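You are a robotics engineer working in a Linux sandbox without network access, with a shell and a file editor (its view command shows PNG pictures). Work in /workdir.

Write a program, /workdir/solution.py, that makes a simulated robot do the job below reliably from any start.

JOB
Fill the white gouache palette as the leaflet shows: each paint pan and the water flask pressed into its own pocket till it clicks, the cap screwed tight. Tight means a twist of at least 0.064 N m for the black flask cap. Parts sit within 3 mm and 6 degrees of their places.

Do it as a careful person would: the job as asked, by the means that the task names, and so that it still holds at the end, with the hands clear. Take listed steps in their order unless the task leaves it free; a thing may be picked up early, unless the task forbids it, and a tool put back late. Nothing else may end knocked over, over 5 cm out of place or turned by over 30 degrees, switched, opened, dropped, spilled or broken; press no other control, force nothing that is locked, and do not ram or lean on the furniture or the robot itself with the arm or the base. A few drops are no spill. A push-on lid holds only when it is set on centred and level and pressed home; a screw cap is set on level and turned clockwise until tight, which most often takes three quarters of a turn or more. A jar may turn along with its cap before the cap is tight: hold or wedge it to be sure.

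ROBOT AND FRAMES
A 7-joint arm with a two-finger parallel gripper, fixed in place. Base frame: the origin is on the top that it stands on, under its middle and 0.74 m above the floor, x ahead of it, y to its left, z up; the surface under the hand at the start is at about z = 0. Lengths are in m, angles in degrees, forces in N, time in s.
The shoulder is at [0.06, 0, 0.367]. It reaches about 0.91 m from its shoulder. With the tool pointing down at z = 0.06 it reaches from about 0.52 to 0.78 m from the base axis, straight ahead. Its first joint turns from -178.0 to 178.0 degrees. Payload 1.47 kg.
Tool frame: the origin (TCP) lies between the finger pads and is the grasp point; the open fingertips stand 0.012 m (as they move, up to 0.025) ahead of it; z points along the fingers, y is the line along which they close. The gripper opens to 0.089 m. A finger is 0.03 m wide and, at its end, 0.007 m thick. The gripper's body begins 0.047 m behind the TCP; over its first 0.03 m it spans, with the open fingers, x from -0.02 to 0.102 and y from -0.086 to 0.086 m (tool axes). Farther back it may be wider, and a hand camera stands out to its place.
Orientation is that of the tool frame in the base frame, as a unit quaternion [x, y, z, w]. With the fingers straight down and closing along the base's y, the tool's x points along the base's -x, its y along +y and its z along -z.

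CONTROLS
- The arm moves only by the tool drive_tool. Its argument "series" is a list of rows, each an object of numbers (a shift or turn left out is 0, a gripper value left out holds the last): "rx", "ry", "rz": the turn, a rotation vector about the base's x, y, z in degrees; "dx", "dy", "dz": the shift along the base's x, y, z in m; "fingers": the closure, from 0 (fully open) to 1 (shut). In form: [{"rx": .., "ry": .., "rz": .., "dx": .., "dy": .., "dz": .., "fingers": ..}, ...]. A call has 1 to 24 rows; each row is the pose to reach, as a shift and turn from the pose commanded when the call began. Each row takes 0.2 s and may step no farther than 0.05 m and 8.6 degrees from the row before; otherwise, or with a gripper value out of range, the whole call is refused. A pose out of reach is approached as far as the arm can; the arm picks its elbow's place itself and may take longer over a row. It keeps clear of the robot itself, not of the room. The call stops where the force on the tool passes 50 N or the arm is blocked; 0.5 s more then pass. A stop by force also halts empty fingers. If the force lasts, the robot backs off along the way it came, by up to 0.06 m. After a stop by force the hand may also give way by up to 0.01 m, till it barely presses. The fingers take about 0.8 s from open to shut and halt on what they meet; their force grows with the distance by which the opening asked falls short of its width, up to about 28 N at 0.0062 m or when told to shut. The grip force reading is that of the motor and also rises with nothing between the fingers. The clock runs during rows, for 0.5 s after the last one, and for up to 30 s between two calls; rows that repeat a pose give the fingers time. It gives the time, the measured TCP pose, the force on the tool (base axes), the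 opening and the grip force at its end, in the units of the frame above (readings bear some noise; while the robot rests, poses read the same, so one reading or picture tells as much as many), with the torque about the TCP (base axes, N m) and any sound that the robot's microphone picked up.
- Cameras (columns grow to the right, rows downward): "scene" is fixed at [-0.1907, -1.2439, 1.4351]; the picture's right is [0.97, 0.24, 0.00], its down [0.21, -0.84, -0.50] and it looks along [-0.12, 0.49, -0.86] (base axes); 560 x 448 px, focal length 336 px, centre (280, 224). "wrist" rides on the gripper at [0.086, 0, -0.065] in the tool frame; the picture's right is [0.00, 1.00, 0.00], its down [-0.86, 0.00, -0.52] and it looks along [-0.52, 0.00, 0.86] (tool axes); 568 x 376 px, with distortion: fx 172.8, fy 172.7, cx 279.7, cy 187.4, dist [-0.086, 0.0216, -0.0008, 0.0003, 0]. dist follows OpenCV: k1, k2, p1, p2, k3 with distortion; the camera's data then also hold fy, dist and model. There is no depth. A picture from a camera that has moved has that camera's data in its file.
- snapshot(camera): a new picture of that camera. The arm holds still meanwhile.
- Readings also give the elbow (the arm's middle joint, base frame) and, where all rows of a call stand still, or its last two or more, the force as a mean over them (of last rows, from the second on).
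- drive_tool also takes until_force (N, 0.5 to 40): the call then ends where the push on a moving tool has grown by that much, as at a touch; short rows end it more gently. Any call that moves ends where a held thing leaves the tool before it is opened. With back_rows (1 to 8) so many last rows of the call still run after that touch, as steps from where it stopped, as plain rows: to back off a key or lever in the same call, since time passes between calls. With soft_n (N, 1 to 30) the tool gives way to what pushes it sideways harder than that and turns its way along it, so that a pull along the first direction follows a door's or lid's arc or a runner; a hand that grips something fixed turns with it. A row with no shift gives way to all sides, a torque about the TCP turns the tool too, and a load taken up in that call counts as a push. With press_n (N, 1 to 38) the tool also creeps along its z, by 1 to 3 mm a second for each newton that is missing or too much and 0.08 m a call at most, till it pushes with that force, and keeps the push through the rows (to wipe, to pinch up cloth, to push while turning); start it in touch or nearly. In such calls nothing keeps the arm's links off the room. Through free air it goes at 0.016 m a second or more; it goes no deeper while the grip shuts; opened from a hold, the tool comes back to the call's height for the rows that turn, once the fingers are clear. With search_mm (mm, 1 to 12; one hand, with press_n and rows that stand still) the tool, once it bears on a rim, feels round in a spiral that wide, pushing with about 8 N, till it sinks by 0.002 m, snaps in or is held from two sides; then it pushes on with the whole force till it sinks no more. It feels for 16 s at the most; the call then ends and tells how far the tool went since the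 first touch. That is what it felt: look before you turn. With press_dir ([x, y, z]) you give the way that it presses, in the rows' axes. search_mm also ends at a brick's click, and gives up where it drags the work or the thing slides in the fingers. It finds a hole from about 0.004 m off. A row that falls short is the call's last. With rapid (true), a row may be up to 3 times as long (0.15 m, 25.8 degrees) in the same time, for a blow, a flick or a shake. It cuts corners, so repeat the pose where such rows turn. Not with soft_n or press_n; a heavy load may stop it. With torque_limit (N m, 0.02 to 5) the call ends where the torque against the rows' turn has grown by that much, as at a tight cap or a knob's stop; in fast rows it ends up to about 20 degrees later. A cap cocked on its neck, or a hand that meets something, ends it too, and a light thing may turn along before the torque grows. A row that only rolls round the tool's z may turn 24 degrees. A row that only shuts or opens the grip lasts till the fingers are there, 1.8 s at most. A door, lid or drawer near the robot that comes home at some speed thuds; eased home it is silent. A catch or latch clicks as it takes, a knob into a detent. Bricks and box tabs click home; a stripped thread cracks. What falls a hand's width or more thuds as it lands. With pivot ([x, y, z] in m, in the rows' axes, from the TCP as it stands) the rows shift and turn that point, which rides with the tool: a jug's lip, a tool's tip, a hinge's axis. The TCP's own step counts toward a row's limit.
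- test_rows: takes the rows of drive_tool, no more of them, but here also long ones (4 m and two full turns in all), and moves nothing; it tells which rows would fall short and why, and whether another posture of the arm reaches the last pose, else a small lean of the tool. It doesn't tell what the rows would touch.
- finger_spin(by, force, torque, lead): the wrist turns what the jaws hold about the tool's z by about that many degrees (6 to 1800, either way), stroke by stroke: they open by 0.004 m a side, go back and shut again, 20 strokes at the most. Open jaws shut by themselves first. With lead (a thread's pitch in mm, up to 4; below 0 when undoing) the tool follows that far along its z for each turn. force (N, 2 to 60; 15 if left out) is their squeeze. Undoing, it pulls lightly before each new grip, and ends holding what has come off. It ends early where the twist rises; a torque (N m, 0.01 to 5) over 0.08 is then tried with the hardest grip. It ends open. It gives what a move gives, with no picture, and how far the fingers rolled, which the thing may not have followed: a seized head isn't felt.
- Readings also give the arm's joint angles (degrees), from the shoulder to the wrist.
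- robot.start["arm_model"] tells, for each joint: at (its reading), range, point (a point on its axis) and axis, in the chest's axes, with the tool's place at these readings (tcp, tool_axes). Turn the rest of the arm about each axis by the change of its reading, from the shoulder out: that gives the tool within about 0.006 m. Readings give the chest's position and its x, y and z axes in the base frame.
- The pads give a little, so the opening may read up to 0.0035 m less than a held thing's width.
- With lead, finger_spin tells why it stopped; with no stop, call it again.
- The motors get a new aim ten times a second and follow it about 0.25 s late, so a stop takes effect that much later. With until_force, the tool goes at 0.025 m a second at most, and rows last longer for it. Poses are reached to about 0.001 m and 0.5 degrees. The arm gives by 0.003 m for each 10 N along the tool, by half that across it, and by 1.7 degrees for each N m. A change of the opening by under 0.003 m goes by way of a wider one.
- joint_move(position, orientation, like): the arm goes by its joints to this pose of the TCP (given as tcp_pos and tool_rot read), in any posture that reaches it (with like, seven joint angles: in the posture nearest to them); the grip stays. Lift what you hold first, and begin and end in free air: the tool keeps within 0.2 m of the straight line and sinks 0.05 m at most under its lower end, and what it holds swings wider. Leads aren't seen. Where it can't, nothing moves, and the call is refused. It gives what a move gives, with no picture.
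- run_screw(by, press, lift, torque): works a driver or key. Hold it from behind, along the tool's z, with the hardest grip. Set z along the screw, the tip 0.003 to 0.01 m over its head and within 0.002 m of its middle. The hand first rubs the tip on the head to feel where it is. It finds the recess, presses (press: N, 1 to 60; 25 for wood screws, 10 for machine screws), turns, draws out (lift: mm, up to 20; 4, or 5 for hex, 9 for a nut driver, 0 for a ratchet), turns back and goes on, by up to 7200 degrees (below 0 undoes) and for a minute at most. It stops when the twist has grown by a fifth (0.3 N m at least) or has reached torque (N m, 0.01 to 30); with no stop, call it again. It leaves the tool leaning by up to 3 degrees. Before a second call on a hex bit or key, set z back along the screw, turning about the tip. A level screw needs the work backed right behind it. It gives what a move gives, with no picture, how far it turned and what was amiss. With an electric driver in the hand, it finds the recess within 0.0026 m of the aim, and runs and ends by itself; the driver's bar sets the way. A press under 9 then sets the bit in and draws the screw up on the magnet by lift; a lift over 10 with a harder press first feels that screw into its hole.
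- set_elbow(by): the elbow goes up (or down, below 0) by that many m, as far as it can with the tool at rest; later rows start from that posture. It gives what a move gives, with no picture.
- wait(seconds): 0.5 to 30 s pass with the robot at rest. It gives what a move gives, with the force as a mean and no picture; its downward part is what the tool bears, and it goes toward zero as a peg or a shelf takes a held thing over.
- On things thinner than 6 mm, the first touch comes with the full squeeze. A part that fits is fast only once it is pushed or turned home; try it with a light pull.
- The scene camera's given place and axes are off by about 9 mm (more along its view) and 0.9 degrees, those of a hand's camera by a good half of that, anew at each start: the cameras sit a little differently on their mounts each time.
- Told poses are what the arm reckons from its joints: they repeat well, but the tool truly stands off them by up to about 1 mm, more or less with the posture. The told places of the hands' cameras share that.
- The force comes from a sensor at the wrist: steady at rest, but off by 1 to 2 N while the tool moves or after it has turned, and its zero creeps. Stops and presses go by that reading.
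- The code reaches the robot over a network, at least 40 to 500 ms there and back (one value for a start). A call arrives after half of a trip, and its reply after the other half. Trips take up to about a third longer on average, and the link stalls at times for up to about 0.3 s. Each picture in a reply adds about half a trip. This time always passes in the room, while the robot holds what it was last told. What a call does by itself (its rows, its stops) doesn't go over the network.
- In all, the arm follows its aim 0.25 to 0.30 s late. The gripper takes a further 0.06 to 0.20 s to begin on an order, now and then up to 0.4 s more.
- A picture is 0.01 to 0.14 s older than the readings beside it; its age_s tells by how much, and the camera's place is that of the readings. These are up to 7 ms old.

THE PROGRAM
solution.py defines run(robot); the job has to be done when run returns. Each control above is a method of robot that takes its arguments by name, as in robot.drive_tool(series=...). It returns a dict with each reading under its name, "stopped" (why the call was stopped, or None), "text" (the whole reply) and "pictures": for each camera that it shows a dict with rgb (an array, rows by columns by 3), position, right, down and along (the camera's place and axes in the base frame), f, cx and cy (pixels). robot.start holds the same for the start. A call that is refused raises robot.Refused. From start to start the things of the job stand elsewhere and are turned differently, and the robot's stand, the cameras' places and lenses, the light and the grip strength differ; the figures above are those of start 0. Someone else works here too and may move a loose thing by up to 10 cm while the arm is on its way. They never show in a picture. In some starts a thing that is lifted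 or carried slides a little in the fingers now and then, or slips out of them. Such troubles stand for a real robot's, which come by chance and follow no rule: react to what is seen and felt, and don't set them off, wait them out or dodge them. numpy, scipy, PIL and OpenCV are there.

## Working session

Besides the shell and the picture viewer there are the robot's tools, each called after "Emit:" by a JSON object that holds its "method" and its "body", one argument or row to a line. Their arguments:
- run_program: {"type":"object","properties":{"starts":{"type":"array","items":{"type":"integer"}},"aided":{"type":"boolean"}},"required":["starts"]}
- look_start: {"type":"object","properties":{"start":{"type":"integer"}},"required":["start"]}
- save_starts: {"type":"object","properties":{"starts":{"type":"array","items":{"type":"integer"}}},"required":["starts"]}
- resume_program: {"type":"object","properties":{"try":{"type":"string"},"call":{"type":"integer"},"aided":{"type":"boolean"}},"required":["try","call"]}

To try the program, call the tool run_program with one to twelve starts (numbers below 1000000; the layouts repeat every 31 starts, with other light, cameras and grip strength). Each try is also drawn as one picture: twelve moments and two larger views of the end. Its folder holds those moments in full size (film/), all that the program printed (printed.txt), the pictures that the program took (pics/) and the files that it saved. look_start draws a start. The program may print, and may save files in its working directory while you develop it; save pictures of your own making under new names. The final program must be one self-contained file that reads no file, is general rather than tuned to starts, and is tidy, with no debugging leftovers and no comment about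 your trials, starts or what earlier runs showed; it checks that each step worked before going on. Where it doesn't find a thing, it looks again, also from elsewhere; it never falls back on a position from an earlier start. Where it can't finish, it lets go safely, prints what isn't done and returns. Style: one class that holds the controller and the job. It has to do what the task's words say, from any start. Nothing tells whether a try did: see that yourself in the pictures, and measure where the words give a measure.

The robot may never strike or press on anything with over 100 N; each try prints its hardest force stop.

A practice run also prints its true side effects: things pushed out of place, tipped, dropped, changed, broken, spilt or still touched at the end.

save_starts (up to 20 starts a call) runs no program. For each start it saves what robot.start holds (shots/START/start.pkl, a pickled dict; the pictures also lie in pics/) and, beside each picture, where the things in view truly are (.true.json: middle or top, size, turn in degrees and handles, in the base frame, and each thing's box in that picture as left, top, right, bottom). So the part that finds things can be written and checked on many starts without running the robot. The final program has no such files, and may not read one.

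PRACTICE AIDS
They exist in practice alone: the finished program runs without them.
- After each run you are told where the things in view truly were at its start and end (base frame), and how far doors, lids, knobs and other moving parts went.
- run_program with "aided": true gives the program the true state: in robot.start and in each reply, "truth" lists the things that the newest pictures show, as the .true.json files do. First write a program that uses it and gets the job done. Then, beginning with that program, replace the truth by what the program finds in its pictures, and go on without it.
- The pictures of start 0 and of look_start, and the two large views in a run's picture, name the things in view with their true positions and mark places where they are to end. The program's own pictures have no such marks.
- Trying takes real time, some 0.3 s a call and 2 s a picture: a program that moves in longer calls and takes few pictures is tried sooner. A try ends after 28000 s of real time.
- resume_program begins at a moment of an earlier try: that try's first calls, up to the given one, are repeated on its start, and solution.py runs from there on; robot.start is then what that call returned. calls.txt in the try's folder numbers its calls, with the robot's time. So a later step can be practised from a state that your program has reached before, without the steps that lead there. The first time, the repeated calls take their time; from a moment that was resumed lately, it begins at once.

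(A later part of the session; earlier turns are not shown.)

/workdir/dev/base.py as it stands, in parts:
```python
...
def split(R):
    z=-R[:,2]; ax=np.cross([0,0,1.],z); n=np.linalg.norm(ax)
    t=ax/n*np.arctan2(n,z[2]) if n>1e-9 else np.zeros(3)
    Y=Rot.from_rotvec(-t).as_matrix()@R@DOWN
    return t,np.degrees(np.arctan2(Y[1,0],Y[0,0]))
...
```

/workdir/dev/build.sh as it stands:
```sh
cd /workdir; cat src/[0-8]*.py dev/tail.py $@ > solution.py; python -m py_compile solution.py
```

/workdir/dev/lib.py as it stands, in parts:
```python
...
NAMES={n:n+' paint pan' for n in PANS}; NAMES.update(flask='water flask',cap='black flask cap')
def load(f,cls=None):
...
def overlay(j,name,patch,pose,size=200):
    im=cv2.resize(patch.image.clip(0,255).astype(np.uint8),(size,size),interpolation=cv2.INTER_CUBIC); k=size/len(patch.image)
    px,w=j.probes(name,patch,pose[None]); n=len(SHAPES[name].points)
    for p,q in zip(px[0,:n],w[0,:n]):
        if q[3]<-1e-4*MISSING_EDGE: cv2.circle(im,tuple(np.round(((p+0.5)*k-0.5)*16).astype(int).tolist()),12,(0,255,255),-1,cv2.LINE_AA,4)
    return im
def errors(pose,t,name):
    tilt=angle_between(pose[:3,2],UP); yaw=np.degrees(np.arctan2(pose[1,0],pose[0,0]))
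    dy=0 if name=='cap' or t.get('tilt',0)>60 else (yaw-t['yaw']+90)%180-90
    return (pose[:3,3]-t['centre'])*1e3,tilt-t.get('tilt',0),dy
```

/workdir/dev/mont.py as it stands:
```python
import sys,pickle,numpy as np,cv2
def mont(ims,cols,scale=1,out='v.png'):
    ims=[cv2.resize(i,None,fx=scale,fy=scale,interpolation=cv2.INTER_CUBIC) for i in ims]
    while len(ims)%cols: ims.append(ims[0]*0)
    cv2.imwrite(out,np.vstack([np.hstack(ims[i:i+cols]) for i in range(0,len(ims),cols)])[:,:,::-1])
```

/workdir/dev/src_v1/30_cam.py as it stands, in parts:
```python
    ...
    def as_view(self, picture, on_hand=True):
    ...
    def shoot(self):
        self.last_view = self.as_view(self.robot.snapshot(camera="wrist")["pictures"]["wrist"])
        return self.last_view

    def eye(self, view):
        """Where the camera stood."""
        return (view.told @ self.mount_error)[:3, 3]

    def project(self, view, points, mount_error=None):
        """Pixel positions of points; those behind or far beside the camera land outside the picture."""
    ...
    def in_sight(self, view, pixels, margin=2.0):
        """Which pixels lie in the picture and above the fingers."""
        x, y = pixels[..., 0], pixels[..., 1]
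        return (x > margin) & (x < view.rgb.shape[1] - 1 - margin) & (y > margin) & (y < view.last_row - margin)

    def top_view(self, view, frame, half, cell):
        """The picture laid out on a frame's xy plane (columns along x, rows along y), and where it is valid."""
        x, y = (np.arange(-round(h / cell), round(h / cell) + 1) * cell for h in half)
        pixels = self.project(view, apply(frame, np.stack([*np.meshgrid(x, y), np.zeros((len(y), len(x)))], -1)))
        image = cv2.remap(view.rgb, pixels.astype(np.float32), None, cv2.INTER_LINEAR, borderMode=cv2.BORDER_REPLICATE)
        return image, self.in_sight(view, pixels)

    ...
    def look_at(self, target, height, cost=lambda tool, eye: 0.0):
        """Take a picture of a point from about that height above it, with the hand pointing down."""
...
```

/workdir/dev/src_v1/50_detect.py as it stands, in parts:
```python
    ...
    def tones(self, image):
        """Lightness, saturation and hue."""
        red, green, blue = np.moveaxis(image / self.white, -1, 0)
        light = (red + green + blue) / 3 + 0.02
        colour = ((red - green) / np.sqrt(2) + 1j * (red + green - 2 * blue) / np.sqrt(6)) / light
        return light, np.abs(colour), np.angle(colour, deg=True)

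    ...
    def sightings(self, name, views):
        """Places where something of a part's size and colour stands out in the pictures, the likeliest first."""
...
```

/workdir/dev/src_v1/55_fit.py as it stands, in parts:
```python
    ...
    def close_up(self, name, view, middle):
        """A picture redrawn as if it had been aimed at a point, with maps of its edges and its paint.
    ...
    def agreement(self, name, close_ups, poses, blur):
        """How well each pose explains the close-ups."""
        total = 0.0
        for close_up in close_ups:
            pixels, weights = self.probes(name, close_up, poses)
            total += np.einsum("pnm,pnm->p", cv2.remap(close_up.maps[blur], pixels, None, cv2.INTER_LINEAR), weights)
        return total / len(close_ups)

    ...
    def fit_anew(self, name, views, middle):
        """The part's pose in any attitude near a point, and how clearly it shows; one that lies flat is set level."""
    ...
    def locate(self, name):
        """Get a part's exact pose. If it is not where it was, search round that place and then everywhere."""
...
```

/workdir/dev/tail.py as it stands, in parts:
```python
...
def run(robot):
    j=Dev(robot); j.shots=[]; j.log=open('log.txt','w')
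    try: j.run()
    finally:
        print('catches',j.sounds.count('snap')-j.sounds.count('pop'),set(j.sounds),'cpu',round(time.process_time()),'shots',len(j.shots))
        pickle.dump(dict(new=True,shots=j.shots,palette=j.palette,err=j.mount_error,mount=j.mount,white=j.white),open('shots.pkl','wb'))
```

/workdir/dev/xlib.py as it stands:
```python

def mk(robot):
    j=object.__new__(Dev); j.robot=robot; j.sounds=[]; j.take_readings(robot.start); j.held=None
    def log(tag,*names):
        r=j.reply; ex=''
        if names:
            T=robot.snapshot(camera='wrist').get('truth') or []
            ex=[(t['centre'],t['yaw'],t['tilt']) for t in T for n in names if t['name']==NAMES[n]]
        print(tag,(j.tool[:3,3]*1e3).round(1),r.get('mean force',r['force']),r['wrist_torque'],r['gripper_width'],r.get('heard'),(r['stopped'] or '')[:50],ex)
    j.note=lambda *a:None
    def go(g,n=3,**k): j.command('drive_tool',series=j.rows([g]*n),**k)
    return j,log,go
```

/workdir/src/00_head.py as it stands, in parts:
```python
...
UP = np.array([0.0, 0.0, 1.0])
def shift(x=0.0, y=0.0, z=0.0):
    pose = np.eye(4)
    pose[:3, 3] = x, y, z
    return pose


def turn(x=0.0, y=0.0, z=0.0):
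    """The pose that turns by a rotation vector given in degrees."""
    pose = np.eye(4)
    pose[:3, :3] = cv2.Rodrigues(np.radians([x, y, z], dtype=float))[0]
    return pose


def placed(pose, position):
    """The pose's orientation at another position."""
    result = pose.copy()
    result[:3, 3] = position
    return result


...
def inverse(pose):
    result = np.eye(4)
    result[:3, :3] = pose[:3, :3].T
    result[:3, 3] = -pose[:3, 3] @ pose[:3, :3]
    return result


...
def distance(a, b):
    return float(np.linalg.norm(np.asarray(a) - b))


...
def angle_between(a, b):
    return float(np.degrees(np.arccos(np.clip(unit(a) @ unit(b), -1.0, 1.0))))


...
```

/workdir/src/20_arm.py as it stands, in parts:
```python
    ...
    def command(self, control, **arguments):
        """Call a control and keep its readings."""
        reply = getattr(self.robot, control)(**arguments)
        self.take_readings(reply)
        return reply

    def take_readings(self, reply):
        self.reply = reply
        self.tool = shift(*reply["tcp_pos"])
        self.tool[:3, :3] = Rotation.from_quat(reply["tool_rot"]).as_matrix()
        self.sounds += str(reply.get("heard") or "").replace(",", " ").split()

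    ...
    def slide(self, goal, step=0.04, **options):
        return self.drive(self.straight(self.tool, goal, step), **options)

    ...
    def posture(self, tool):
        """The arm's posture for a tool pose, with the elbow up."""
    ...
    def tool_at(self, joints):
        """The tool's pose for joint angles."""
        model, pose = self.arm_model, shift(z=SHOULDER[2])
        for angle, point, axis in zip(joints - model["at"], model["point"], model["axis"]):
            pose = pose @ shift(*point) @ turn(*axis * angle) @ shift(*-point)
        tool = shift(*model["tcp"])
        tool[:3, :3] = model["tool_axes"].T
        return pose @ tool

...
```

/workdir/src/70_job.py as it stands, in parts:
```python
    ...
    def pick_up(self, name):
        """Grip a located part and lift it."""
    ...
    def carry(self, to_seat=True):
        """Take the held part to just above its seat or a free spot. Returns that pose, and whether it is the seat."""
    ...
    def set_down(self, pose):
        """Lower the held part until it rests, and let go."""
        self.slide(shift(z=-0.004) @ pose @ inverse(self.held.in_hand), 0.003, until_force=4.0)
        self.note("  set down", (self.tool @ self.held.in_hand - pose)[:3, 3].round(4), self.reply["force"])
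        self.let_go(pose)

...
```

```bash
cd /workdir; cat > dev/lib2.py <<'E'
exec(open('/workdir/dev/lib.py').read())
def load2(run):
    d=pickle.load(open(f'/workdir/runs/{run}/shots.pkl','rb'))
    j=object.__new__(PaletteFiller)
    j.mount=d['mount']; j.mount_error=d['err']; j.palette=d['palette']; j.white=d['white']; j.random=np.random.default_rng(0); j.clutter=[]; j.clutter_map=None; j.failed_grasps=[]; j.parts={}; j.seated=[]; j.held=None; j.reply=dict(t=0); j.leaflet=j.palette@shift(y=0.15)
    j.note=lambda *a:None
    return j,d['shots']
def at_shot(j,x):
    j.tool=x['tool']; j.held=x['held'] and SimpleNamespace(**x['held'],grip=SimpleNamespace())
    if x['palette'] is not None: j.palette=x['palette']; j.leaflet=x['leaflet']
    j.parts=dict(x['parts']); j.seated=list(x['seated']); j.clutter=list(x['clutter']); j.reply={'t':x['t'],'gripper_width':x['w'],'joint angles':x['j']}
    v=j.as_view(x['pic']); v.truth={t['name']:t for t in x['truth'] or []}; v.tag=x['tag']
    return v
E
cat > dev/t_swing.py <<'E'
exec(open('/workdir/dev/lib2.py').read())
import os
ims=[]
for run in sorted(glob.glob('/workdir/runs/024*'))+['012_start0']:
    run=os.path.basename(run)
    try: j,S=load2(run)
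    except Exception as e: print(run,e); continue
    for x in S:
        if x['tag']!='line_up' or not x['held']: continue
        v=at_shot(j,x); name=j.held.name; expected=j.tool@j.held.in_hand
        _,across,along=j.tool[:3,:3].T
        cu=[j.close_up(name,v,expected[:3,3])]
        res=[]
        for sw in range(-30,31,5):
            st=np.array([placed(turn(*across*sw)@expected,expected[:3,3]+along*s) for s in np.arange(-0.004,0.012,0.00025)])
            a=j.agreement(name,cu,st,0); res.append(a.max())
        res=np.array(res)
        t=v.truth.get(NAMES[name],{})
        if name in('cap','flask') or abs(res.argmax()-6)>0:
            print(run,name,t.get('tilt'),(res/res.max()*100).round().astype(int),round(res.max(),4))
        if name=='cap': ims.append(overlay(j,name,cu[0],expected,300))
cv2.imwrite('/workdir/v.png',np.hstack(ims)[...,::-1])
E
python dev/t_swing.py
```

```text
024_start1 flask 0 [  1  29  28  44  48  64 100  59  44  41  36  46  38] 0.0821
024_start1 cap 0 [ 82  94 100  89  88  73  95  85  61  42  19   4   3] 0.0343
024_start1 cap 0 [ 73  78  83  80  78  72  85 100  52  32  18   6   2] 0.0473
024_start10 orange 0 [ 65  70  61  67  78 100 100  90  74  52  54  50  44] 0.1857
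024_start10 green 0 [ 65  66  60  63  70 100  98  86  74  50  48  53  46] 0.1689
024_start10 brown 0 [ 67  67  62  63  74 100  98  90  82  52  45  57  52] 0.1676
024_start10 flask 0 [ -8  12  55  58  32  55 100  55  54  78  77  78  59] 0.0474
024_start10 cap 0 [ 56  68  67  70  51  65 100  88  79  53  41  17   7] 0.0405
024_start14 flask 0 [  2  11  20  24  38  66 100  55  44  67  47  47  62] 0.0872
024_start14 cap 1 [ 67  87  96  99  87  90  82 100  55  41  22   3  10] 0.033
024_start16 flask 1 [  0  13  24  27  33  62 100  56  49  60  55  66  48] 0.0888
024_start16 cap 1 [ 71  80  61  57  61  63  89 100  82  50  20  26   1] 0.0394
024_start23 orange 0 [ 60  66  55  69  76 100 100  81  64  44  60  49  41] 0.1751
024_start24 orange 0 [ 60  64  57  65  76 100  96  81  68  48  51  46  41] 0.1851
024_start24 flask 0 [  0   9  20  26  53  66 100  51  50  75  75  66  49] 0.0776
024_start24 cap 1 [ 77  70  72  61  60  68  93 100  80  59  27  13  -6] 0.0324
012_start0 flask 0 [ 16  14  29  35  48  84 100  59  53  63  58  57  47] 0.0912
012_start0 cap 0 [ 87  93  96  96  87  73  95 100  67  44  31   4   4] 0.0432
```

View /workdir/v.png

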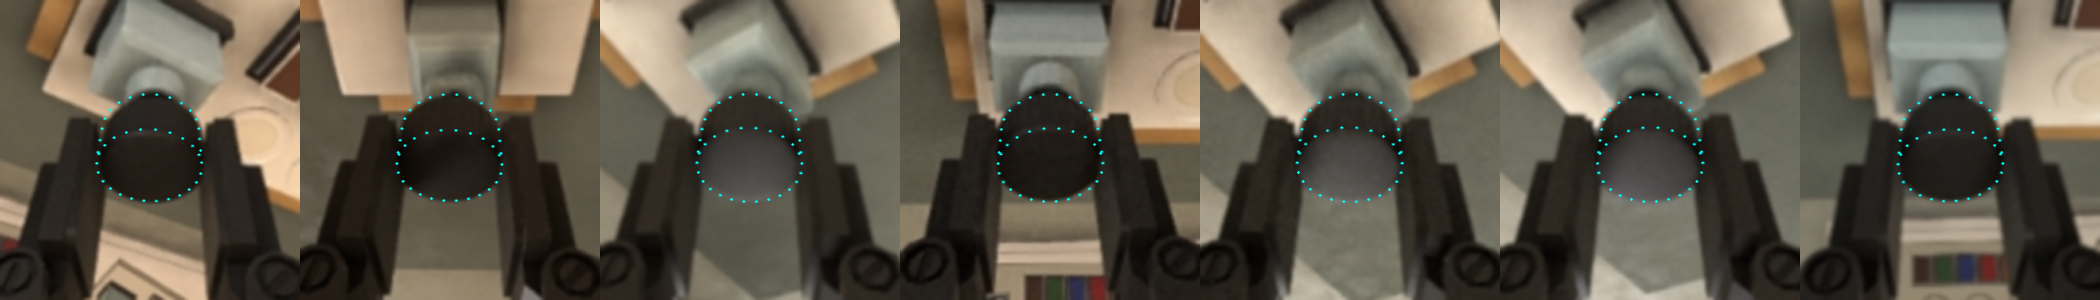

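```bash
cd /workdir; cat > dev/x3.py <<'E'

TILT,OFF=TT,OO
def run(robot):
    j,log,go=mk(robot)
    def truth():
        T={t['name']:t for t in robot.snapshot(camera='wrist')['truth']}; return T[NAMES['flask']],T[NAMES['cap']]
    f,c=truth(); print(f['centre'],c['centre'],j.tool[:3,3])
    cap=shift(*c['centre']); ih=inverse(j.tool)@cap
    seat=shift(*f['centre'])@shift(z=0.027)@shift(*j.tool[:3,0]*OFF)@turn(*j.tool[:3,1]*TILT)
    goal=seat@inverse(ih)
    j.slide(shift(z=0.014)@goal); j.slide(shift(z=0.014)@goal); log('above','cap','flask')
    for F in (4.0,6.0):
        j.slide(shift(z=-0.005)@goal,0.001,until_force=F); print((j.tool-goal)[:3,3]*1e3); log('low','cap','flask')
        if (j.tool-goal)[2,3]<0.0025: break
    else:
        j.command("drive_tool", series=[{}] * 4, press_n=7, search_mm=2.5); print((j.tool-goal)[:3,3]*1e3,j.reply['text'][-300:]); log('search','cap','flask')
    r=j.command('finger_spin',by=780,force=15,torque=0.11,lead=3.0); print(r['fingers rolled'],r['stopped']); log('spin','cap','flask')
    if r['fingers rolled']<500:
        r=j.command('finger_spin',by=-r['fingers rolled']-200,force=15,lead=-3.0); print(r['fingers rolled'],r['stopped']); log('undo','cap','flask')
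        j.slide(shift(z=0.015)@j.tool); log('up','cap','flask')
E
sed 's/TT,OO/10,0.0/' dev/x3.py > dev/x3a.py; sh dev/build.sh dev/xlib.py dev/x3a.py
```

```text
(no output)
```

Emit:
{"method": "resume_program", "body": {
  "try": "012_start0",
  "call": 377,
  "aided": true
}}

```text
start 0: the program ran to its end; ended at 483 s after 12 calls; force stops 0; side effects: flask cap is still touched; picture: runs/027_start0/film.png
truly, at the start (base frame, m): yellow paint pan middle [0.321, -0.153, 0.016], turned 95.0 degrees; orange paint pan middle [0.332, -0.656, 0.016], turned 58.0 degrees; red paint pan middle [0.286, -0.303, 0.016], turned -20.0 degrees; blue paint pan middle [0.405, -0.184, 0.016], turned 121.0 degrees; green paint pan middle [0.239, -0.71, 0.016], turned 14.0 degrees; brown paint pan middle [0.279, -0.109, 0.007], turned 11.0 degrees; water flask middle [0.232, -0.565, 0.035], turned -4.0 degrees; black flask cap middle [0.238, -0.655, 0.017], turned 166.0 degrees; white gouache palette middle [0.33, -0.46, 0.02], turned -90.0 degrees; gouache work board middle [0.33, -0.46, 0.008], turned -90.0 degrees; gouache set leaflet middle [0.576, -0.419, 0.133], turned -89.0 degrees
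truly, at the end (base frame, m): yellow paint pan middle [0.308, -0.359, 0.026], turned 90.0 degrees; orange paint pan middle [0.308, -0.386, 0.026], turned 89.0 degrees; red paint pan middle [0.308, -0.413, 0.026], turned -89.0 degrees; blue paint pan middle [0.308, -0.44, 0.026], turned 90.0 degrees; green paint pan middle [0.309, -0.467, 0.026], turned -90.0 degrees; brown paint pan middle [0.309, -0.494, 0.026], turned 90.0 degrees; water flask middle [0.331, -0.551, 0.046], turned -90.0 degrees; black flask cap middle [0.335, -0.549, 0.096], turned 16.0 degrees; white gouache palette middle [0.331, -0.459, 0.02], turned -90.0 degrees; gouache work board middle [0.33, -0.46, 0.008], turned -90.0 degrees; gouache set leaflet middle [0.576, -0.419, 0.133], turned -89.0 degrees
[0.331, -0.551, 0.045] [0.331, -0.551, 0.084] [ 0.3318 -0.5512  0.1091]
above [ 336.4 -551.   109.4] [0.2, -0.2, 0.2] [0.03, 0.02, -0.02] 0.0296 None  [([0.331, -0.551, 0.045], -90.0, 0), ([0.332, -0.551, 0.085], 175.0, 10)]
[0.75368078 0.02607815 1.52044982]
low [ 336.9 -551.2   98.1] [-0.3, 0.1, 0.8] [-0.02, -0.05, 0.01] 0.0296 None stopped in row 16: the force on the tool changed b [([0.331, -0.551, 0.045], -90.0, 0), ([0.332, -0.551, 0.074], 175.0, 10)]
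10.0 it has come off its thread and is still held
spin [ 336.9 -550.6   98.5] [0.0, 0.0, 0.4] [-0.02, -0.06, 0.01] 0.0296 pop it has come off its thread and is still held [([0.331, -0.551, 0.046], -90.0, 2), ([0.332, -0.55, 0.074], 165.0, 8)]
-210.0 it has come off its thread and is still held
undo [ 338.1 -550.   104.9] [1.7, -0.3, 0.7] [0.05, 0.2, -0.04] 0.0296 None it has come off its thread and is still held [([0.331, -0.551, 0.046], -90.0, 0), ([0.335, -0.55, 0.081], 16.0, 10)]
up [ 337.8 -549.7  120.5] [1.9, -0.1, 0.6] [0.02, 0.25, -0.04] 0.0296 None  [([0.331, -0.551, 0.046], -90.0, 0), ([0.335, -0.549, 0.096], 16.0, 10)]
```

```bash
cd /workdir; python - <<'E'
s=open('dev/x3.py').read()
a=s.index("    r=j.command('finger_spin',by=780")
s=s[:a]+'''    for k in range(3):
        r=j.command('finger_spin',by=780,force=15,torque=0.11,lead=3.0); print(r['fingers rolled'],r['stopped']); log('spin','cap','flask')
        if 'twist' in (r['stopped'] or ''): break
'''
open('dev/x3.py','w').write(s)
E
sed 's/TT,OO/10,0.0/' dev/x3.py > dev/x3a.py; sh dev/build.sh dev/xlib.py dev/x3a.py
```

```text
(no output)
```

Emit:
{"method": "resume_program", "body": {
  "try": "012_start0",
  "call": 377,
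  "aided": true
}}

```text
start 0: the program ran to its end; ended at 490 s after 12 calls; force stops 0; side effects: flask cap is still touched; picture: runs/028_start0/film.png
truly, at the start (base frame, m): yellow paint pan middle [0.321, -0.153, 0.016], turned 95.0 degrees; orange paint pan middle [0.332, -0.656, 0.016], turned 58.0 degrees; red paint pan middle [0.286, -0.303, 0.016], turned -20.0 degrees; blue paint pan middle [0.405, -0.184, 0.016], turned 121.0 degrees; green paint pan middle [0.239, -0.71, 0.016], turned 14.0 degrees; brown paint pan middle [0.279, -0.109, 0.007], turned 11.0 degrees; water flask middle [0.232, -0.565, 0.035], turned -4.0 degrees; black flask cap middle [0.238, -0.655, 0.017], turned 166.0 degrees; white gouache palette middle [0.33, -0.46, 0.02], turned -90.0 degrees; gouache work board middle [0.33, -0.46, 0.008], turned -90.0 degrees; gouache set leaflet middle [0.576, -0.419, 0.133], turned -89.0 degrees
truly, at the end (base frame, m): yellow paint pan middle [0.309, -0.359, 0.026], turned 90.0 degrees; orange paint pan middle [0.309, -0.386, 0.026], turned 89.0 degrees; red paint pan middle [0.309, -0.413, 0.026], turned -89.0 degrees; blue paint pan middle [0.309, -0.44, 0.026], turned 90.0 degrees; green paint pan middle [0.309, -0.467, 0.026], turned -90.0 degrees; brown paint pan middle [0.309, -0.494, 0.026], turned 90.0 degrees; water flask middle [0.331, -0.55, 0.047], turned -90.0 degrees; black flask cap middle [0.332, -0.55, 0.074], turned 114.0 degrees; white gouache palette middle [0.331, -0.459, 0.02], turned -90.0 degrees; gouache work board middle [0.33, -0.459, 0.008], turned -90.0 degrees; gouache set leaflet middle [0.576, -0.419, 0.133], turned -89.0 degrees
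[0.331, -0.551, 0.045] [0.331, -0.551, 0.084] [ 0.3318 -0.5512  0.1091]
above [ 337.  -551.7  110.9] [0.2, -0.3, 0.3] [0.04, 0.0, -0.02] 0.0296 None  [([0.331, -0.551, 0.045], -90.0, 0), ([0.332, -0.551, 0.086], 175.0, 10)]
[-0.74631922 -0.37392185  0.82044982]
low [ 335.4 -551.6   97.4] [0.1, -0.4, 0.6] [0.01, -0.06, 0.0] 0.0296 None stopped in row 17: the force on the tool changed b [([0.331, -0.551, 0.045], -90.0, 0), ([0.331, -0.551, 0.073], 175.0, 6)]
9.0 it has come off its thread and is still held
spin [ 335.2 -550.5   97.5] [0.0, -0.2, -0.1] [-0.01, -0.03, 0.01] 0.0296 pop it has come off its thread and is still held [([0.33, -0.551, 0.045], -90.0, 1), ([0.331, -0.551, 0.073], 165.0, 6)]
50.0 it has come off its thread and is still held
spin [ 335.  -550.4   97.9] [-0.4, -0.4, 0.9] [0.01, -0.23, 0.02] 0.0296 None it has come off its thread and is still held [([0.331, -0.551, 0.045], -90.0, 1), ([0.331, -0.55, 0.074], 116.0, 8)]
0.0 it has come off its thread and is still held
spin [ 335.5 -550.8   98.1] [1.8, -0.2, 0.8] [0.04, 0.22, -0.04] 0.03 None it has come off its thread and is still held [([0.331, -0.55, 0.047], -90.0, 2), ([0.332, -0.55, 0.074], 114.0, 2)]
```

```bash
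cd /workdir; sed 's/TT,OO/0,0.0025/' dev/x3.py > dev/x3a.py; sh dev/build.sh dev/xlib.py dev/x3a.py
```

```text
(no output)
```

Emit:
{"method": "resume_program", "body": {
  "try": "012_start0",
  "call": 377,
  "aided": true
}}

```text
start 0: the program ran to its end; ended at 527 s after 8 calls; force stops 0; side effects: none; picture: runs/029_start0/film.png
truly, at the start (base frame, m): yellow paint pan middle [0.321, -0.153, 0.016], turned 95.0 degrees; orange paint pan middle [0.332, -0.656, 0.016], turned 58.0 degrees; red paint pan middle [0.286, -0.303, 0.016], turned -20.0 degrees; blue paint pan middle [0.405, -0.184, 0.016], turned 121.0 degrees; green paint pan middle [0.239, -0.71, 0.016], turned 14.0 degrees; brown paint pan middle [0.279, -0.109, 0.007], turned 11.0 degrees; water flask middle [0.232, -0.565, 0.035], turned -4.0 degrees; black flask cap middle [0.238, -0.655, 0.017], turned 166.0 degrees; white gouache palette middle [0.33, -0.46, 0.02], turned -90.0 degrees; gouache work board middle [0.33, -0.46, 0.008], turned -90.0 degrees; gouache set leaflet middle [0.576, -0.419, 0.133], turned -89.0 degrees
truly, at the end (base frame, m): yellow paint pan middle [0.308, -0.359, 0.026], turned 90.0 degrees; orange paint pan middle [0.308, -0.386, 0.026], turned 89.0 degrees; red paint pan middle [0.308, -0.413, 0.026], turned -90.0 degrees; blue paint pan middle [0.308, -0.44, 0.026], turned 90.0 degrees; green paint pan middle [0.308, -0.467, 0.026], turned -90.0 degrees; brown paint pan middle [0.308, -0.494, 0.026], turned 90.0 degrees; water flask middle [0.33, -0.551, 0.046], turned -89.0 degrees; black flask cap middle [0.33, -0.551, 0.068], turned 176.0 degrees; white gouache palette middle [0.33, -0.459, 0.02], turned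 -90.0 degrees; gouache work board middle [0.33, -0.46, 0.008], turned -90.0 degrees; gouache set leaflet middle [0.576, -0.419, 0.133], turned -89.0 degrees
[0.331, -0.551, 0.045] [0.331, -0.551, 0.084] [ 0.3318 -0.5512  0.1091]
above [ 329.6 -551.2  111. ] [0.1, -0.2, 0.1] [0.03, 0.02, -0.01] 0.0296 None  [([0.331, -0.551, 0.045], -90.0, 0), ([0.329, -0.551, 0.086], 175.0, 0)]
[-1.00045000e-01 -1.49998650e-02 -1.38777878e-14]
low [ 329.2 -551.2   97.1] [0.1, -0.2, 0.7] [0.0, -0.03, 0.01] 0.0296 pop stopped in row 17: the force on the tool changed b [([0.33, -0.551, 0.045], -90.0, 1), ([0.329, -0.551, 0.072], 175.0, 1)]
707.0 the twist at the wrist rose to the torque asked for
spin [ 330.3 -551.    93. ] [0.84, -0.11, 0.25] [0.0, 0.11, -0.01] 0.0441 None the twist at the wrist rose to the torque asked fo [([0.33, -0.551, 0.046], -89.0, 0), ([0.33, -0.551, 0.068], 176.0, 0)]
```

```bash
cd /workdir; ls runs | tail -5; grep -n "def " src/20_arm.py | awk '{print $3}' | cut -d'(' -f1 | tr '\n' ' '; cat > dev/mkresume.py <<'E'
"""usage: mkresume.py run time -> prints call number; writes dev/x_state.py with the state at the last shot before that time"""
import sys,pickle,base64,re,numpy as np
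run,t=sys.argv[1],float(sys.argv[2])
d=pickle.load(open(f'/workdir/runs/{run}/shots.pkl','rb'))
x=[s for s in d['shots'] if s['t']<=t][-1]
calls=[l.split() for l in open(f'/workdir/runs/{run}/calls.txt')]
call=[c for c in calls if c[3]=='snapshot' and float(c[1])>=x['t']-0.05][0]
start=int(run.split('start')[1])%31
am=d.get('arm_model') or pickle.load(open(f'/workdir/shots/{start}/start.pkl','rb'))['arm_model']
sounds=[w for l in open(f'/workdir/runs/{run}/log.txt') if 'heard' in l and float(l[1:l.index(']')])<=x['t'] for w in l.split()[2:]]
st=dict(mount=d['mount'],mount_error=d['err'],white=d['white'],palette=x['palette'],leaflet=x['leaflet'],clutter=x['clutter'],parts=x['parts'],seated=x['seated'],sounds=sounds,arm_model={k:np.array(v) for k,v in am.items()})
def lit(v):
    if isinstance(v,np.ndarray): return f'np.array({v.tolist()})'
    if isinstance(v,dict): return '{'+','.join(f'{k!r}:{lit(w)}' for k,w in v.items())+'}'
    if isinstance(v,(list,tuple)): return '['+','.join(map(lit,v))+']'
    return repr(v)
open('/workdir/dev/x_state.py','w').write(f'''
def resumed(robot):
    j=object.__new__(Dev); j.robot=robot; j.sounds=[]; j.take_readings(robot.start); j.shots=[]; j.log=open('log.txt','w')
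    vars(j).update(random=np.random.default_rng(0),clutter_map=None,held=None,failed_grasps=[],last_view=None,cap_top=UP)
    vars(j).update({lit(st)})
    j.shoot()
    return j
''')
print('call',call[0],x['tag'],x['t'],x['seated'],'held',x['held'] and x['held']['name'])
E
python dev/mkresume.py 024_start24 100; head -30 runs/024_start24/log.txt
```

```text
025_start14
026_start23
027_start0
028_start0
029_start0
command take_readings rows drive straight slide swing posture strain hand_spheres moving_spheres obstacles stacked clearance in_reach least_gap way_out rise route last_roll clear_paths tool_at centre_arm travel set_opening call 56 look_closely 98.6 [] held None
[5] palette match 0.86 [ 0.553 -0.097] [ 0.69 -0.72]
[10] palette match 0.72
[15] palette match 0.82
[24] palette match 0.72
[28] palette match 0.8
[28] palette fit [ 4.75 -0.36  0.42 -0.35 -0.26  3.37  7.33  0.34  0.35 -0.24] 642 0.99
[28] palette fit [ 0.04 -0.01  0.04 -0.34  0.    3.5   7.34  0.39  0.28 -0.27] 726 0.98
[84]    fit yellow 3 [0.62 0.85] [-261.  119.   16.] 0
[84]    fit orange 2 [0.63 0.81] [234. 150.   7.] 0
[84]    fit red 3 [0.63 0.93] [-325.    5.   12.] 36
[84]    fit blue 3 [0.62 0.92] [-222.   79.   16.] 0
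[84]    fit green 3 [0.47 0.65] [ 217. -142.   11.] 16
[84]    fit brown 3 [0.51 0.89] [ -43. -109.   16.] 0
[84]    fit flask 3 [0.56 1.  ] [ 21. 107.  35.] 0
[84]    fit cap 1 [0.37 1.  ] [-509. -136.   16.] 45
[84]    fit cap 3 [0.46 1.  ] [ 285. -102.   17.] 0
[84]    fit cap 1 [0.4 1. ] [425. 135.  28.] 59
[84]    fit cap 3 [0.44 1.  ] [ -41. -108.   25.] 78
[84] yellow
[99]    fit red 2 [0.63 0.99] [-324.    5.   12.] 36
[99]    fit blue 2 [0.61 0.9 ] [-222.   79.   16.] 0
[99]    fit yellow 2 [0.69 0.98] [-261.  119.   16.] 0
[106]   grip 0.57 spin 0 kind [0.032, 0.0, 0.0, 0.0, 0.0] square True
[108]    near yellow 0.76 0.99
[108]   shift [-0.3 -0.   0. ]
[117]   to seat [-100.  -22.   26.] 0
[117]   TRUE in hand [-0.4 -0.3 -0.4] 1
[117] palette fit [ 0.08 -0.41 -0.06 -0.24] 104 1.0
[117]   in hand -0.8 0.4 [0.74 0.96]
[121]   lined up [0.3 0.6 9.3] [-0.2 -0.2 -0.2]
```

```bash
cd /workdir; cat > dev/x4.py <<'E'

def flip(j,name,lying_only=False):
    near=j.fit_near
    for k in range(3):
        j.locate(name); p=j.parts[name]
        if name!='cap' or k==0: p=p@turn(x=180)
        elif p[:3,2]@last[:3,2]<0: p=p@turn(x=180)
        j.parts[name]=p
        j.fit_near=lambda name,views,pose,freedom: pose
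        j.pick_up(name); j.fit_near=near
        last=j.carry(to_seat=False)[0]; j.set_down(last)
        print('flip',name,k,round(angle_between(last[:3,2],UP)))
        if last[2,2]>0.7 or lying_only: return
def run(robot):
    j=resumed(robot)
    try:
        j.parts['cap']=j.palette@shift(0.285,-0.102,0.017)
        flip(j,'yellow'); flip(j,'cap')
        for h in (0.26,0.15,0.11):
            for n in ('cap','yellow'):
                j.look_at(j.parts[n][:3,3],h)
    finally:
        pickle.dump(dict(new=True,shots=j.shots,palette=j.palette,err=j.mount_error,mount=j.mount,white=j.white,arm_model=j.arm_model),open('shots.pkl','wb'))
E
sed -i 's/white=j.white)/white=j.white,arm_model=j.arm_model)/' dev/tail.py; sh dev/build.sh dev/x_state.py dev/x4.py
```

```text
(no output)
```

Emit:
{"method": "resume_program", "body": {
  "try": "024_start24",
  "call": 56,
  "aided": true
}}

```text
start 24: the program ran to its end; ended at 329 s after 126 calls; force stops 0; side effects: none; picture: runs/030_start24/film.png
truly, at the start (base frame, m): yellow paint pan middle [0.458, 0.177, 0.016], turned -52.0 degrees; orange paint pan middle [0.83, -0.152, 0.007], turned 134.0 degrees; red paint pan middle [0.333, 0.141, 0.011], turned 110.0 degrees; blue paint pan middle [0.457, 0.121, 0.016], turned -30.0 degrees; green paint pan middle [0.613, -0.346, 0.007], turned -129.0 degrees; brown paint pan middle [0.451, -0.139, 0.016], turned 174.0 degrees; water flask middle [0.648, -0.032, 0.035], turned -9.0 degrees; black flask cap middle [0.687, -0.365, 0.017], turned 179.0 degrees; teal t-shirt middle [0.3, 0.376, 0.036], its own corners (two of the hem, then the upper outer ends) [[0.281, 0.383, 0.025], [0.291, 0.364, 0.005], [0.356, 0.405, 0.005], [0.242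, 0.285, 0.012]], the middle of its top edge [0.341, 0.329, 0.005], 19% lying open; sample basket middle [0.297, 0.368, 0.03], turned -45.0 degrees; gouache set leaflet middle [0.722, 0.111, 0.133], turned -48.0 degrees
truly, at the end (base frame, m): yellow paint pan middle [0.451, -0.284, 0.007], turned 120.0 degrees; orange paint pan middle [0.83, -0.152, 0.007], turned 134.0 degrees; green paint pan middle [0.613, -0.346, 0.007], turned -129.0 degrees; brown paint pan middle [0.451, -0.139, 0.016], turned 174.0 degrees; water flask middle [0.648, -0.032, 0.035], turned -9.0 degrees; black flask cap middle [0.39, -0.218, 0.008], turned -49.0 degrees; white gouache palette middle [0.559, -0.092, 0.02], turned -45.0 degrees; gouache work board middle [0.559, -0.092, 0.008], turned -45.0 degrees
flip yellow 0 90
flip yellow 1 24
[234] yellow centring the arm True [-124.0, 115.2, 93.0, 124.3, -95.0, 92.9, -175.1]
[240] yellow joint move refused it found no way there; nothing moved
[242] yellow joint move refused it found no way there; nothing moved
[244] yellow joint move refused it found no way there; nothing moved
[246] yellow joint move refused it found no way there; nothing moved
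flip cap 0 90
flip cap 1 24
```

```bash
cd /workdir; cat runs/030_start24/log.txt | cut -c1-150; python - <<'E'
exec(open('/workdir/dev/lib2.py').read())
j,S=load2('030_start24')
ims=[]
for x in S:
    v=at_shot(j,x)
    print(x['tag'],x['t'],x['j'],j.posture(x['tool']).joints.round(),[(n,v.truth[NAMES[n]]['tilt']) for n in('yellow','cap') if NAMES[n] in v.truth])
for x in S[-6:]:
    v=at_shot(j,x)
    for n in ('cap','yellow'):
        if NAMES[n] in v.truth:
            cu=j.close_up(n,v,np.array(v.truth[NAMES[n]]['centre'])); im=cv2.resize((255*(cu.image/255).clip(0,1)**0.7).astype(np.uint8),(240,240),interpolation=cv2.INTER_CUBIC); ims.append(im)
ims+=[ims[0]*0]*(-len(ims)%6)
cv2.imwrite('/workdir/v.png',np.vstack([np.hstack(ims[i:i+6]) for i in range(0,len(ims),6)])[...,::-1])
E
```

```text
[106]    fit red 2 [0.66 0.96] [-325.    5.   12.] 37
[106]    fit yellow 2 [0.67 0.87] [-261.  119.   16.] 0
[120]   grip 19.01 spin 270 kind [0.02, -132.0, 0.0, 0.005, -0.005] square False
[122]   shift [0. 0. 0.]
[136]   to spot [  60. -210.   16.] 90
[139]   set down [ 0.0003 -0.0002  0.    ] [0.3, 0.2, 0.4]
[154]    fit yellow 2 [0.68 0.99] [  60. -210.   16.] 90
[166]   grip 7.17 spin 90 kind [0.02, -54.0, 0.0, 0.0, 0.0] square False
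[168]   shift [0. 0. 0.]
[179]   to spot [  60. -210.   13.] 24
[181]   set down [-0.0002 -0.0002  0.0005] [-0.1, -0.1, 0.5]
[198]    fit green 2 [0.6  0.82] [ 218. -142.    7.] 0
[198]    fit cap 2 [0.66 1.  ] [ 284. -102.   17.] 0
[210]   grip 16.73 spin 270 kind [0.03, -126.0, 0.0, 0.005, -0.0025] square False
[212]   shift [0. 0. 0.]
[234] centring the arm True [-124.0, 115.2, 93.0, 124.3, -95.0, 92.9, -175.1]
[240] joint move refused it found no way there; nothing moved
[242] joint move refused it found no way there; nothing moved
[244] joint move refused it found no way there; nothing moved
[246] joint move refused it found no way there; nothing moved
[258]   to spot [ 150. -210.   15.] 90
[260]   set down [ 0.0001 -0.0009 -0.0002] [-0.1, 0.2, 0.4]
[277]    fit green 2 [0.68 0.96] [ 218. -141.    7.] 0
[277]    fit cap 2 [0.6 1. ] [ 151. -212.   15.] 90
[290]   grip 7.29 spin 90 kind [0.03, -36.0, 0.0, 0.005, 0.0] square False
[291]   shift [0. 0. 0.]
[303]   to spot [ -30. -210.   13.] 24
[306]   set down [ 0.0003 -0.0004  0.0004] [0.0, -0.2, 0.3]
resumed 99.1 [22.0, 28.6, -13.1, 120.9, 12.4, 31.9, -75.2] [  9.  28.   0. 121.   1.  31. -67.] [('yellow', 0), ('cap', 0)]
look_closely 102.1 [26.2, 21.1, -13.3, 133.6, 10.5, 26.0, -70.6] [ 12.  20.   0. 134.  -0.  26. -63.] [('yellow', 0), ('cap', 0)]
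look_closely 106.0 [23.1, 19.9, -2.6, 135.0, 2.2, 25.2, -101.2] [  20.   20.    0.  135.    0.   25. -100.] [('yellow', 0), ('cap', 0)]
pick_up 121.5 [-22.4, 53.4, 24.8, 161.1, -17.3, -65.8, -39.2] [  6.  49.   0. 159. -24. -73. -15.] [('yellow', 0), ('cap', 0)]
look_closely 150.0 [-37.1, 24.5, 4.2, 127.2, -3.8, 28.4, 75.3] [-33.  24.   0. 127.  -0.  29.  73.] [('yellow', 90), ('cap', 0)]
look_closely 154.2 [-46.0, 25.0, 17.1, 127.9, -14.5, 29.0, 27.3] [-28.  24.   0. 128.   0.  28.  17.] [('yellow', 90), ('cap', 0)]
pick_up 167.7 [-5.1, 36.8, -14.3, 116.8, -39.9, 43.9, 136.4] [-18.  36.   0. 116. -50.  49. 143.] [('yellow', 90), ('cap', 0)]
look_closely 192.8 [-30.1, 55.3, 3.5, 71.3, -4.1, 53.7, 94.2] [-28.  55.   0.  71.  -0.  54.  92.] [('yellow', 180), ('cap', 0)]
look_closely 197.5 [-33.8, 58.6, 16.0, 67.1, -16.3, 56.4, 28.9] [-24.  57.   0.  67.   0.  55.  21.] [('yellow', 180), ('cap', 0)]
pick_up 211.8 [1.2, 70.0, -24.1, 68.6, -43.8, 47.8, 117.8] [-12.  67.   0.  70. -69.  58. 128.] [('yellow', 180), ('cap', 0)]
look_closely 273.0 [-39.7, 36.4, -0.1, 106.0, 0.3, 37.3, -70.1] [-40.  36.   0. 106.   0.  37. -70.] [('yellow', 180), ('cap', 87)]
look_closely 277.3 [-32.3, 36.5, -12.3, 107.2, 12.1, 37.8, -21.7] [-44.  36.   0. 107.  -0.  37. -14.] [('yellow', 180), ('cap', 87)]
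pick_up 291.3 [-72.0, 72.0, 22.9, 62.8, 23.5, 78.8, -125.8] [ -59.   70.    0.   61.   44.   86. -134.] [('yellow', 180), ('cap', 87)]
run 312.6 [-26.1, -1.3, -5.8, 140.0, 0.0, 41.2, -46.8] [-32.  -1.   0. 140.   0.  41. -47.] [('yellow', 180), ('cap', 180)]
run 315.6 [-27.7, 13.7, -6.9, 120.9, 2.4, 45.5, -51.0] [-34.  14.   0. 121.   0.  45. -49.] [('yellow', 180), ('cap', 180)]
run 319.1 [-28.4, 12.7, -7.5, 147.7, 4.4, 20.2, -54.8] [-37.  13.   0. 148.  -0.  20. -51.] [('yellow', 180), ('cap', 180)]
run 321.6 [-30.3, 14.3, -7.3, 145.4, 5.6, 20.2, -57.5] [-38.  14.   0. 145.   0.  20. -54.] [('yellow', 180), ('cap', 180)]
run 324.6 [-34.9, 23.5, -6.1, 141.1, 8.3, 15.9, -63.5] [-42.  23.   0. 141.  -0.  16. -57.] [('yellow', 180), ('cap', 180)]
run 327.8 [-33.0, 29.2, -5.9, 130.2, 7.5, 20.8, -60.1] [-40.  29.   0. 130.  -1.  21. -54.] [('yellow', 180), ('cap', 180)]
```

View /workdir/v.png

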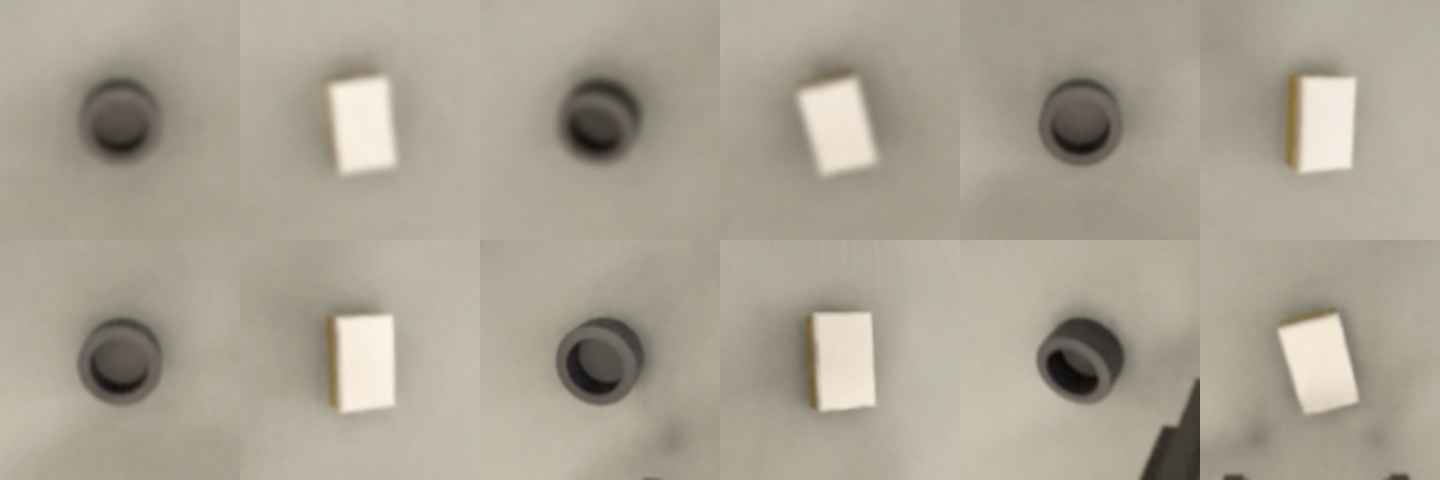

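```bash
cd /workdir; cat > dev/t_dark.py <<'E'
exec(open('/workdir/dev/lib2.py').read())
import os
for run in sorted(glob.glob('/workdir/runs/024*'))+['030_start24']:
    run=os.path.basename(run); j,S=load2(run); L=[];F=[]
    for x in S:
        if x['palette'] is None or x['held']: continue
        v=at_shot(j,x)
        for n,acc in (('cap',L),('flask',F)):
            t=v.truth.get(NAMES[n])
            if not t: continue
            c=np.array(t['centre']); p=j.project(v,c)
            if j.in_sight(v,p,8) and distance(j.eye(v),c)<0.33 and angle_between(j.eye(v)-c,UP)<55:
                l,s,h=j.tones(cv2.getRectSubPix(v.rgb,(5,5),tuple(map(float,p))).mean(axis=(0,1))); acc.append((l,s))
    v=at_shot(j,S[-1]); 
    b=np.median([j.tones(np.median(im[ok],axis=0))[0] for x in S[1:] for im,ok in [j.top_view(at_shot(j,x),j.palette@shift(z=0.009),(0.3,0.12),0.004)] if ok.sum()>500 and x['palette'] is not None])
    print(run,'board',round(b,2),'cap',np.percentile(L,[0,50,90,100],axis=0).T.round(2).tolist(),'flask',np.percentile(F,[0,10,50,100],axis=0).T.round(2).tolist())
j,S=load2('030_start24')
V=[at_shot(j,x) for x in S]
t=V[-1].truth[NAMES['yellow']]; c=np.array(t['centre']); j.parts={}
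for idx in ([-6,-5],[-4,-3],[-2,-1],[-6,-3],[-5,-4],[-6,-1]):
    vs=[V[i] for i in idx]
    print([ (round(distance(p[:2],c[:2])*1e3)) for p in j.sightings('yellow',vs)[:4]],[round(angle_between(j.eye(v)-c,UP)) for v in vs],end=' ')
    p,cl,q=j.fit_anew('yellow',vs,c+[0.004,-0.005,0.006]); print(errors(p,t,'yellow'),np.round(q,2))
E
python dev/t_dark.py
```

```text
024_start1 board 0.48 cap [[0.19, 0.24, 0.33, 0.39], [0.04, 0.05, 0.1, 0.12]] flask [[0.17, 0.44, 0.57, 0.83], [0.05, 0.1, 0.13, 0.21]]
024_start10 board 0.47 cap [[0.25, 0.29, 0.34, 0.34], [0.05, 0.07, 0.08, 0.09]] flask [[0.19, 0.53, 0.64, 1.0], [0.04, 0.08, 0.11, 0.15]]
024_start14 board 0.48 cap [[0.18, 0.27, 0.35, 0.39], [0.04, 0.06, 0.06, 0.06]] flask [[0.26, 0.64, 0.88, 1.1], [0.07, 0.1, 0.13, 0.23]]
024_start16 board 0.47 cap [[0.17, 0.25, 0.31, 0.35], [0.05, 0.06, 0.08, 0.09]] flask [[0.19, 0.63, 0.77, 0.9], [0.04, 0.08, 0.11, 0.14]]
024_start23 board 0.46 cap [[0.23, 0.34, 0.37, 0.37], [0.04, 0.05, 0.07, 0.07]] flask [[0.84, 0.86, 0.97, 1.06], [0.1, 0.12, 0.13, 0.14]]
024_start24 board 0.51 cap [[0.24, 0.32, 0.38, 0.46], [0.05, 0.05, 0.08, 0.08]] flask [[0.22, 0.58, 0.85, 1.07], [0.05, 0.1, 0.13, 0.14]]Traceback (most recent call last):
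  File "/workdir/dev/t_dark.py", line 16, in <module>
    print(run,'board',round(b,2),'cap',np.percentile(L,[0,50,90,100],axis=0).T.round(2).tolist(),'flask',np.percentile(F,[0,10,50,100],axis=0).T.round(2).tolist())
                                                                                                         ~~~~~~~~~~~~~^^^^^^^^^^^^^^^^^^^^^^^^
    return _quantile_unchecked(
        a, q, axis, out, overwrite_input, method, keepdims, weights)
    return _ureduce(a,
                    func=_quantile_ureduce_func,
    ...<5 lines>...
                    overwrite_input=overwrite_input,
                    method=method)
    r = func(a, **kwargs)
    result = _quantile(arr,
                       quantiles=q,
    ...<2 lines>...
                       out=out,
                       weights=wgt)
    slices_having_nans = np.isnan(arr[-1, ...])
                                  ~~~^^^^^^^^^
IndexError: index -1 is out of bounds for axis 0 with size 0
```

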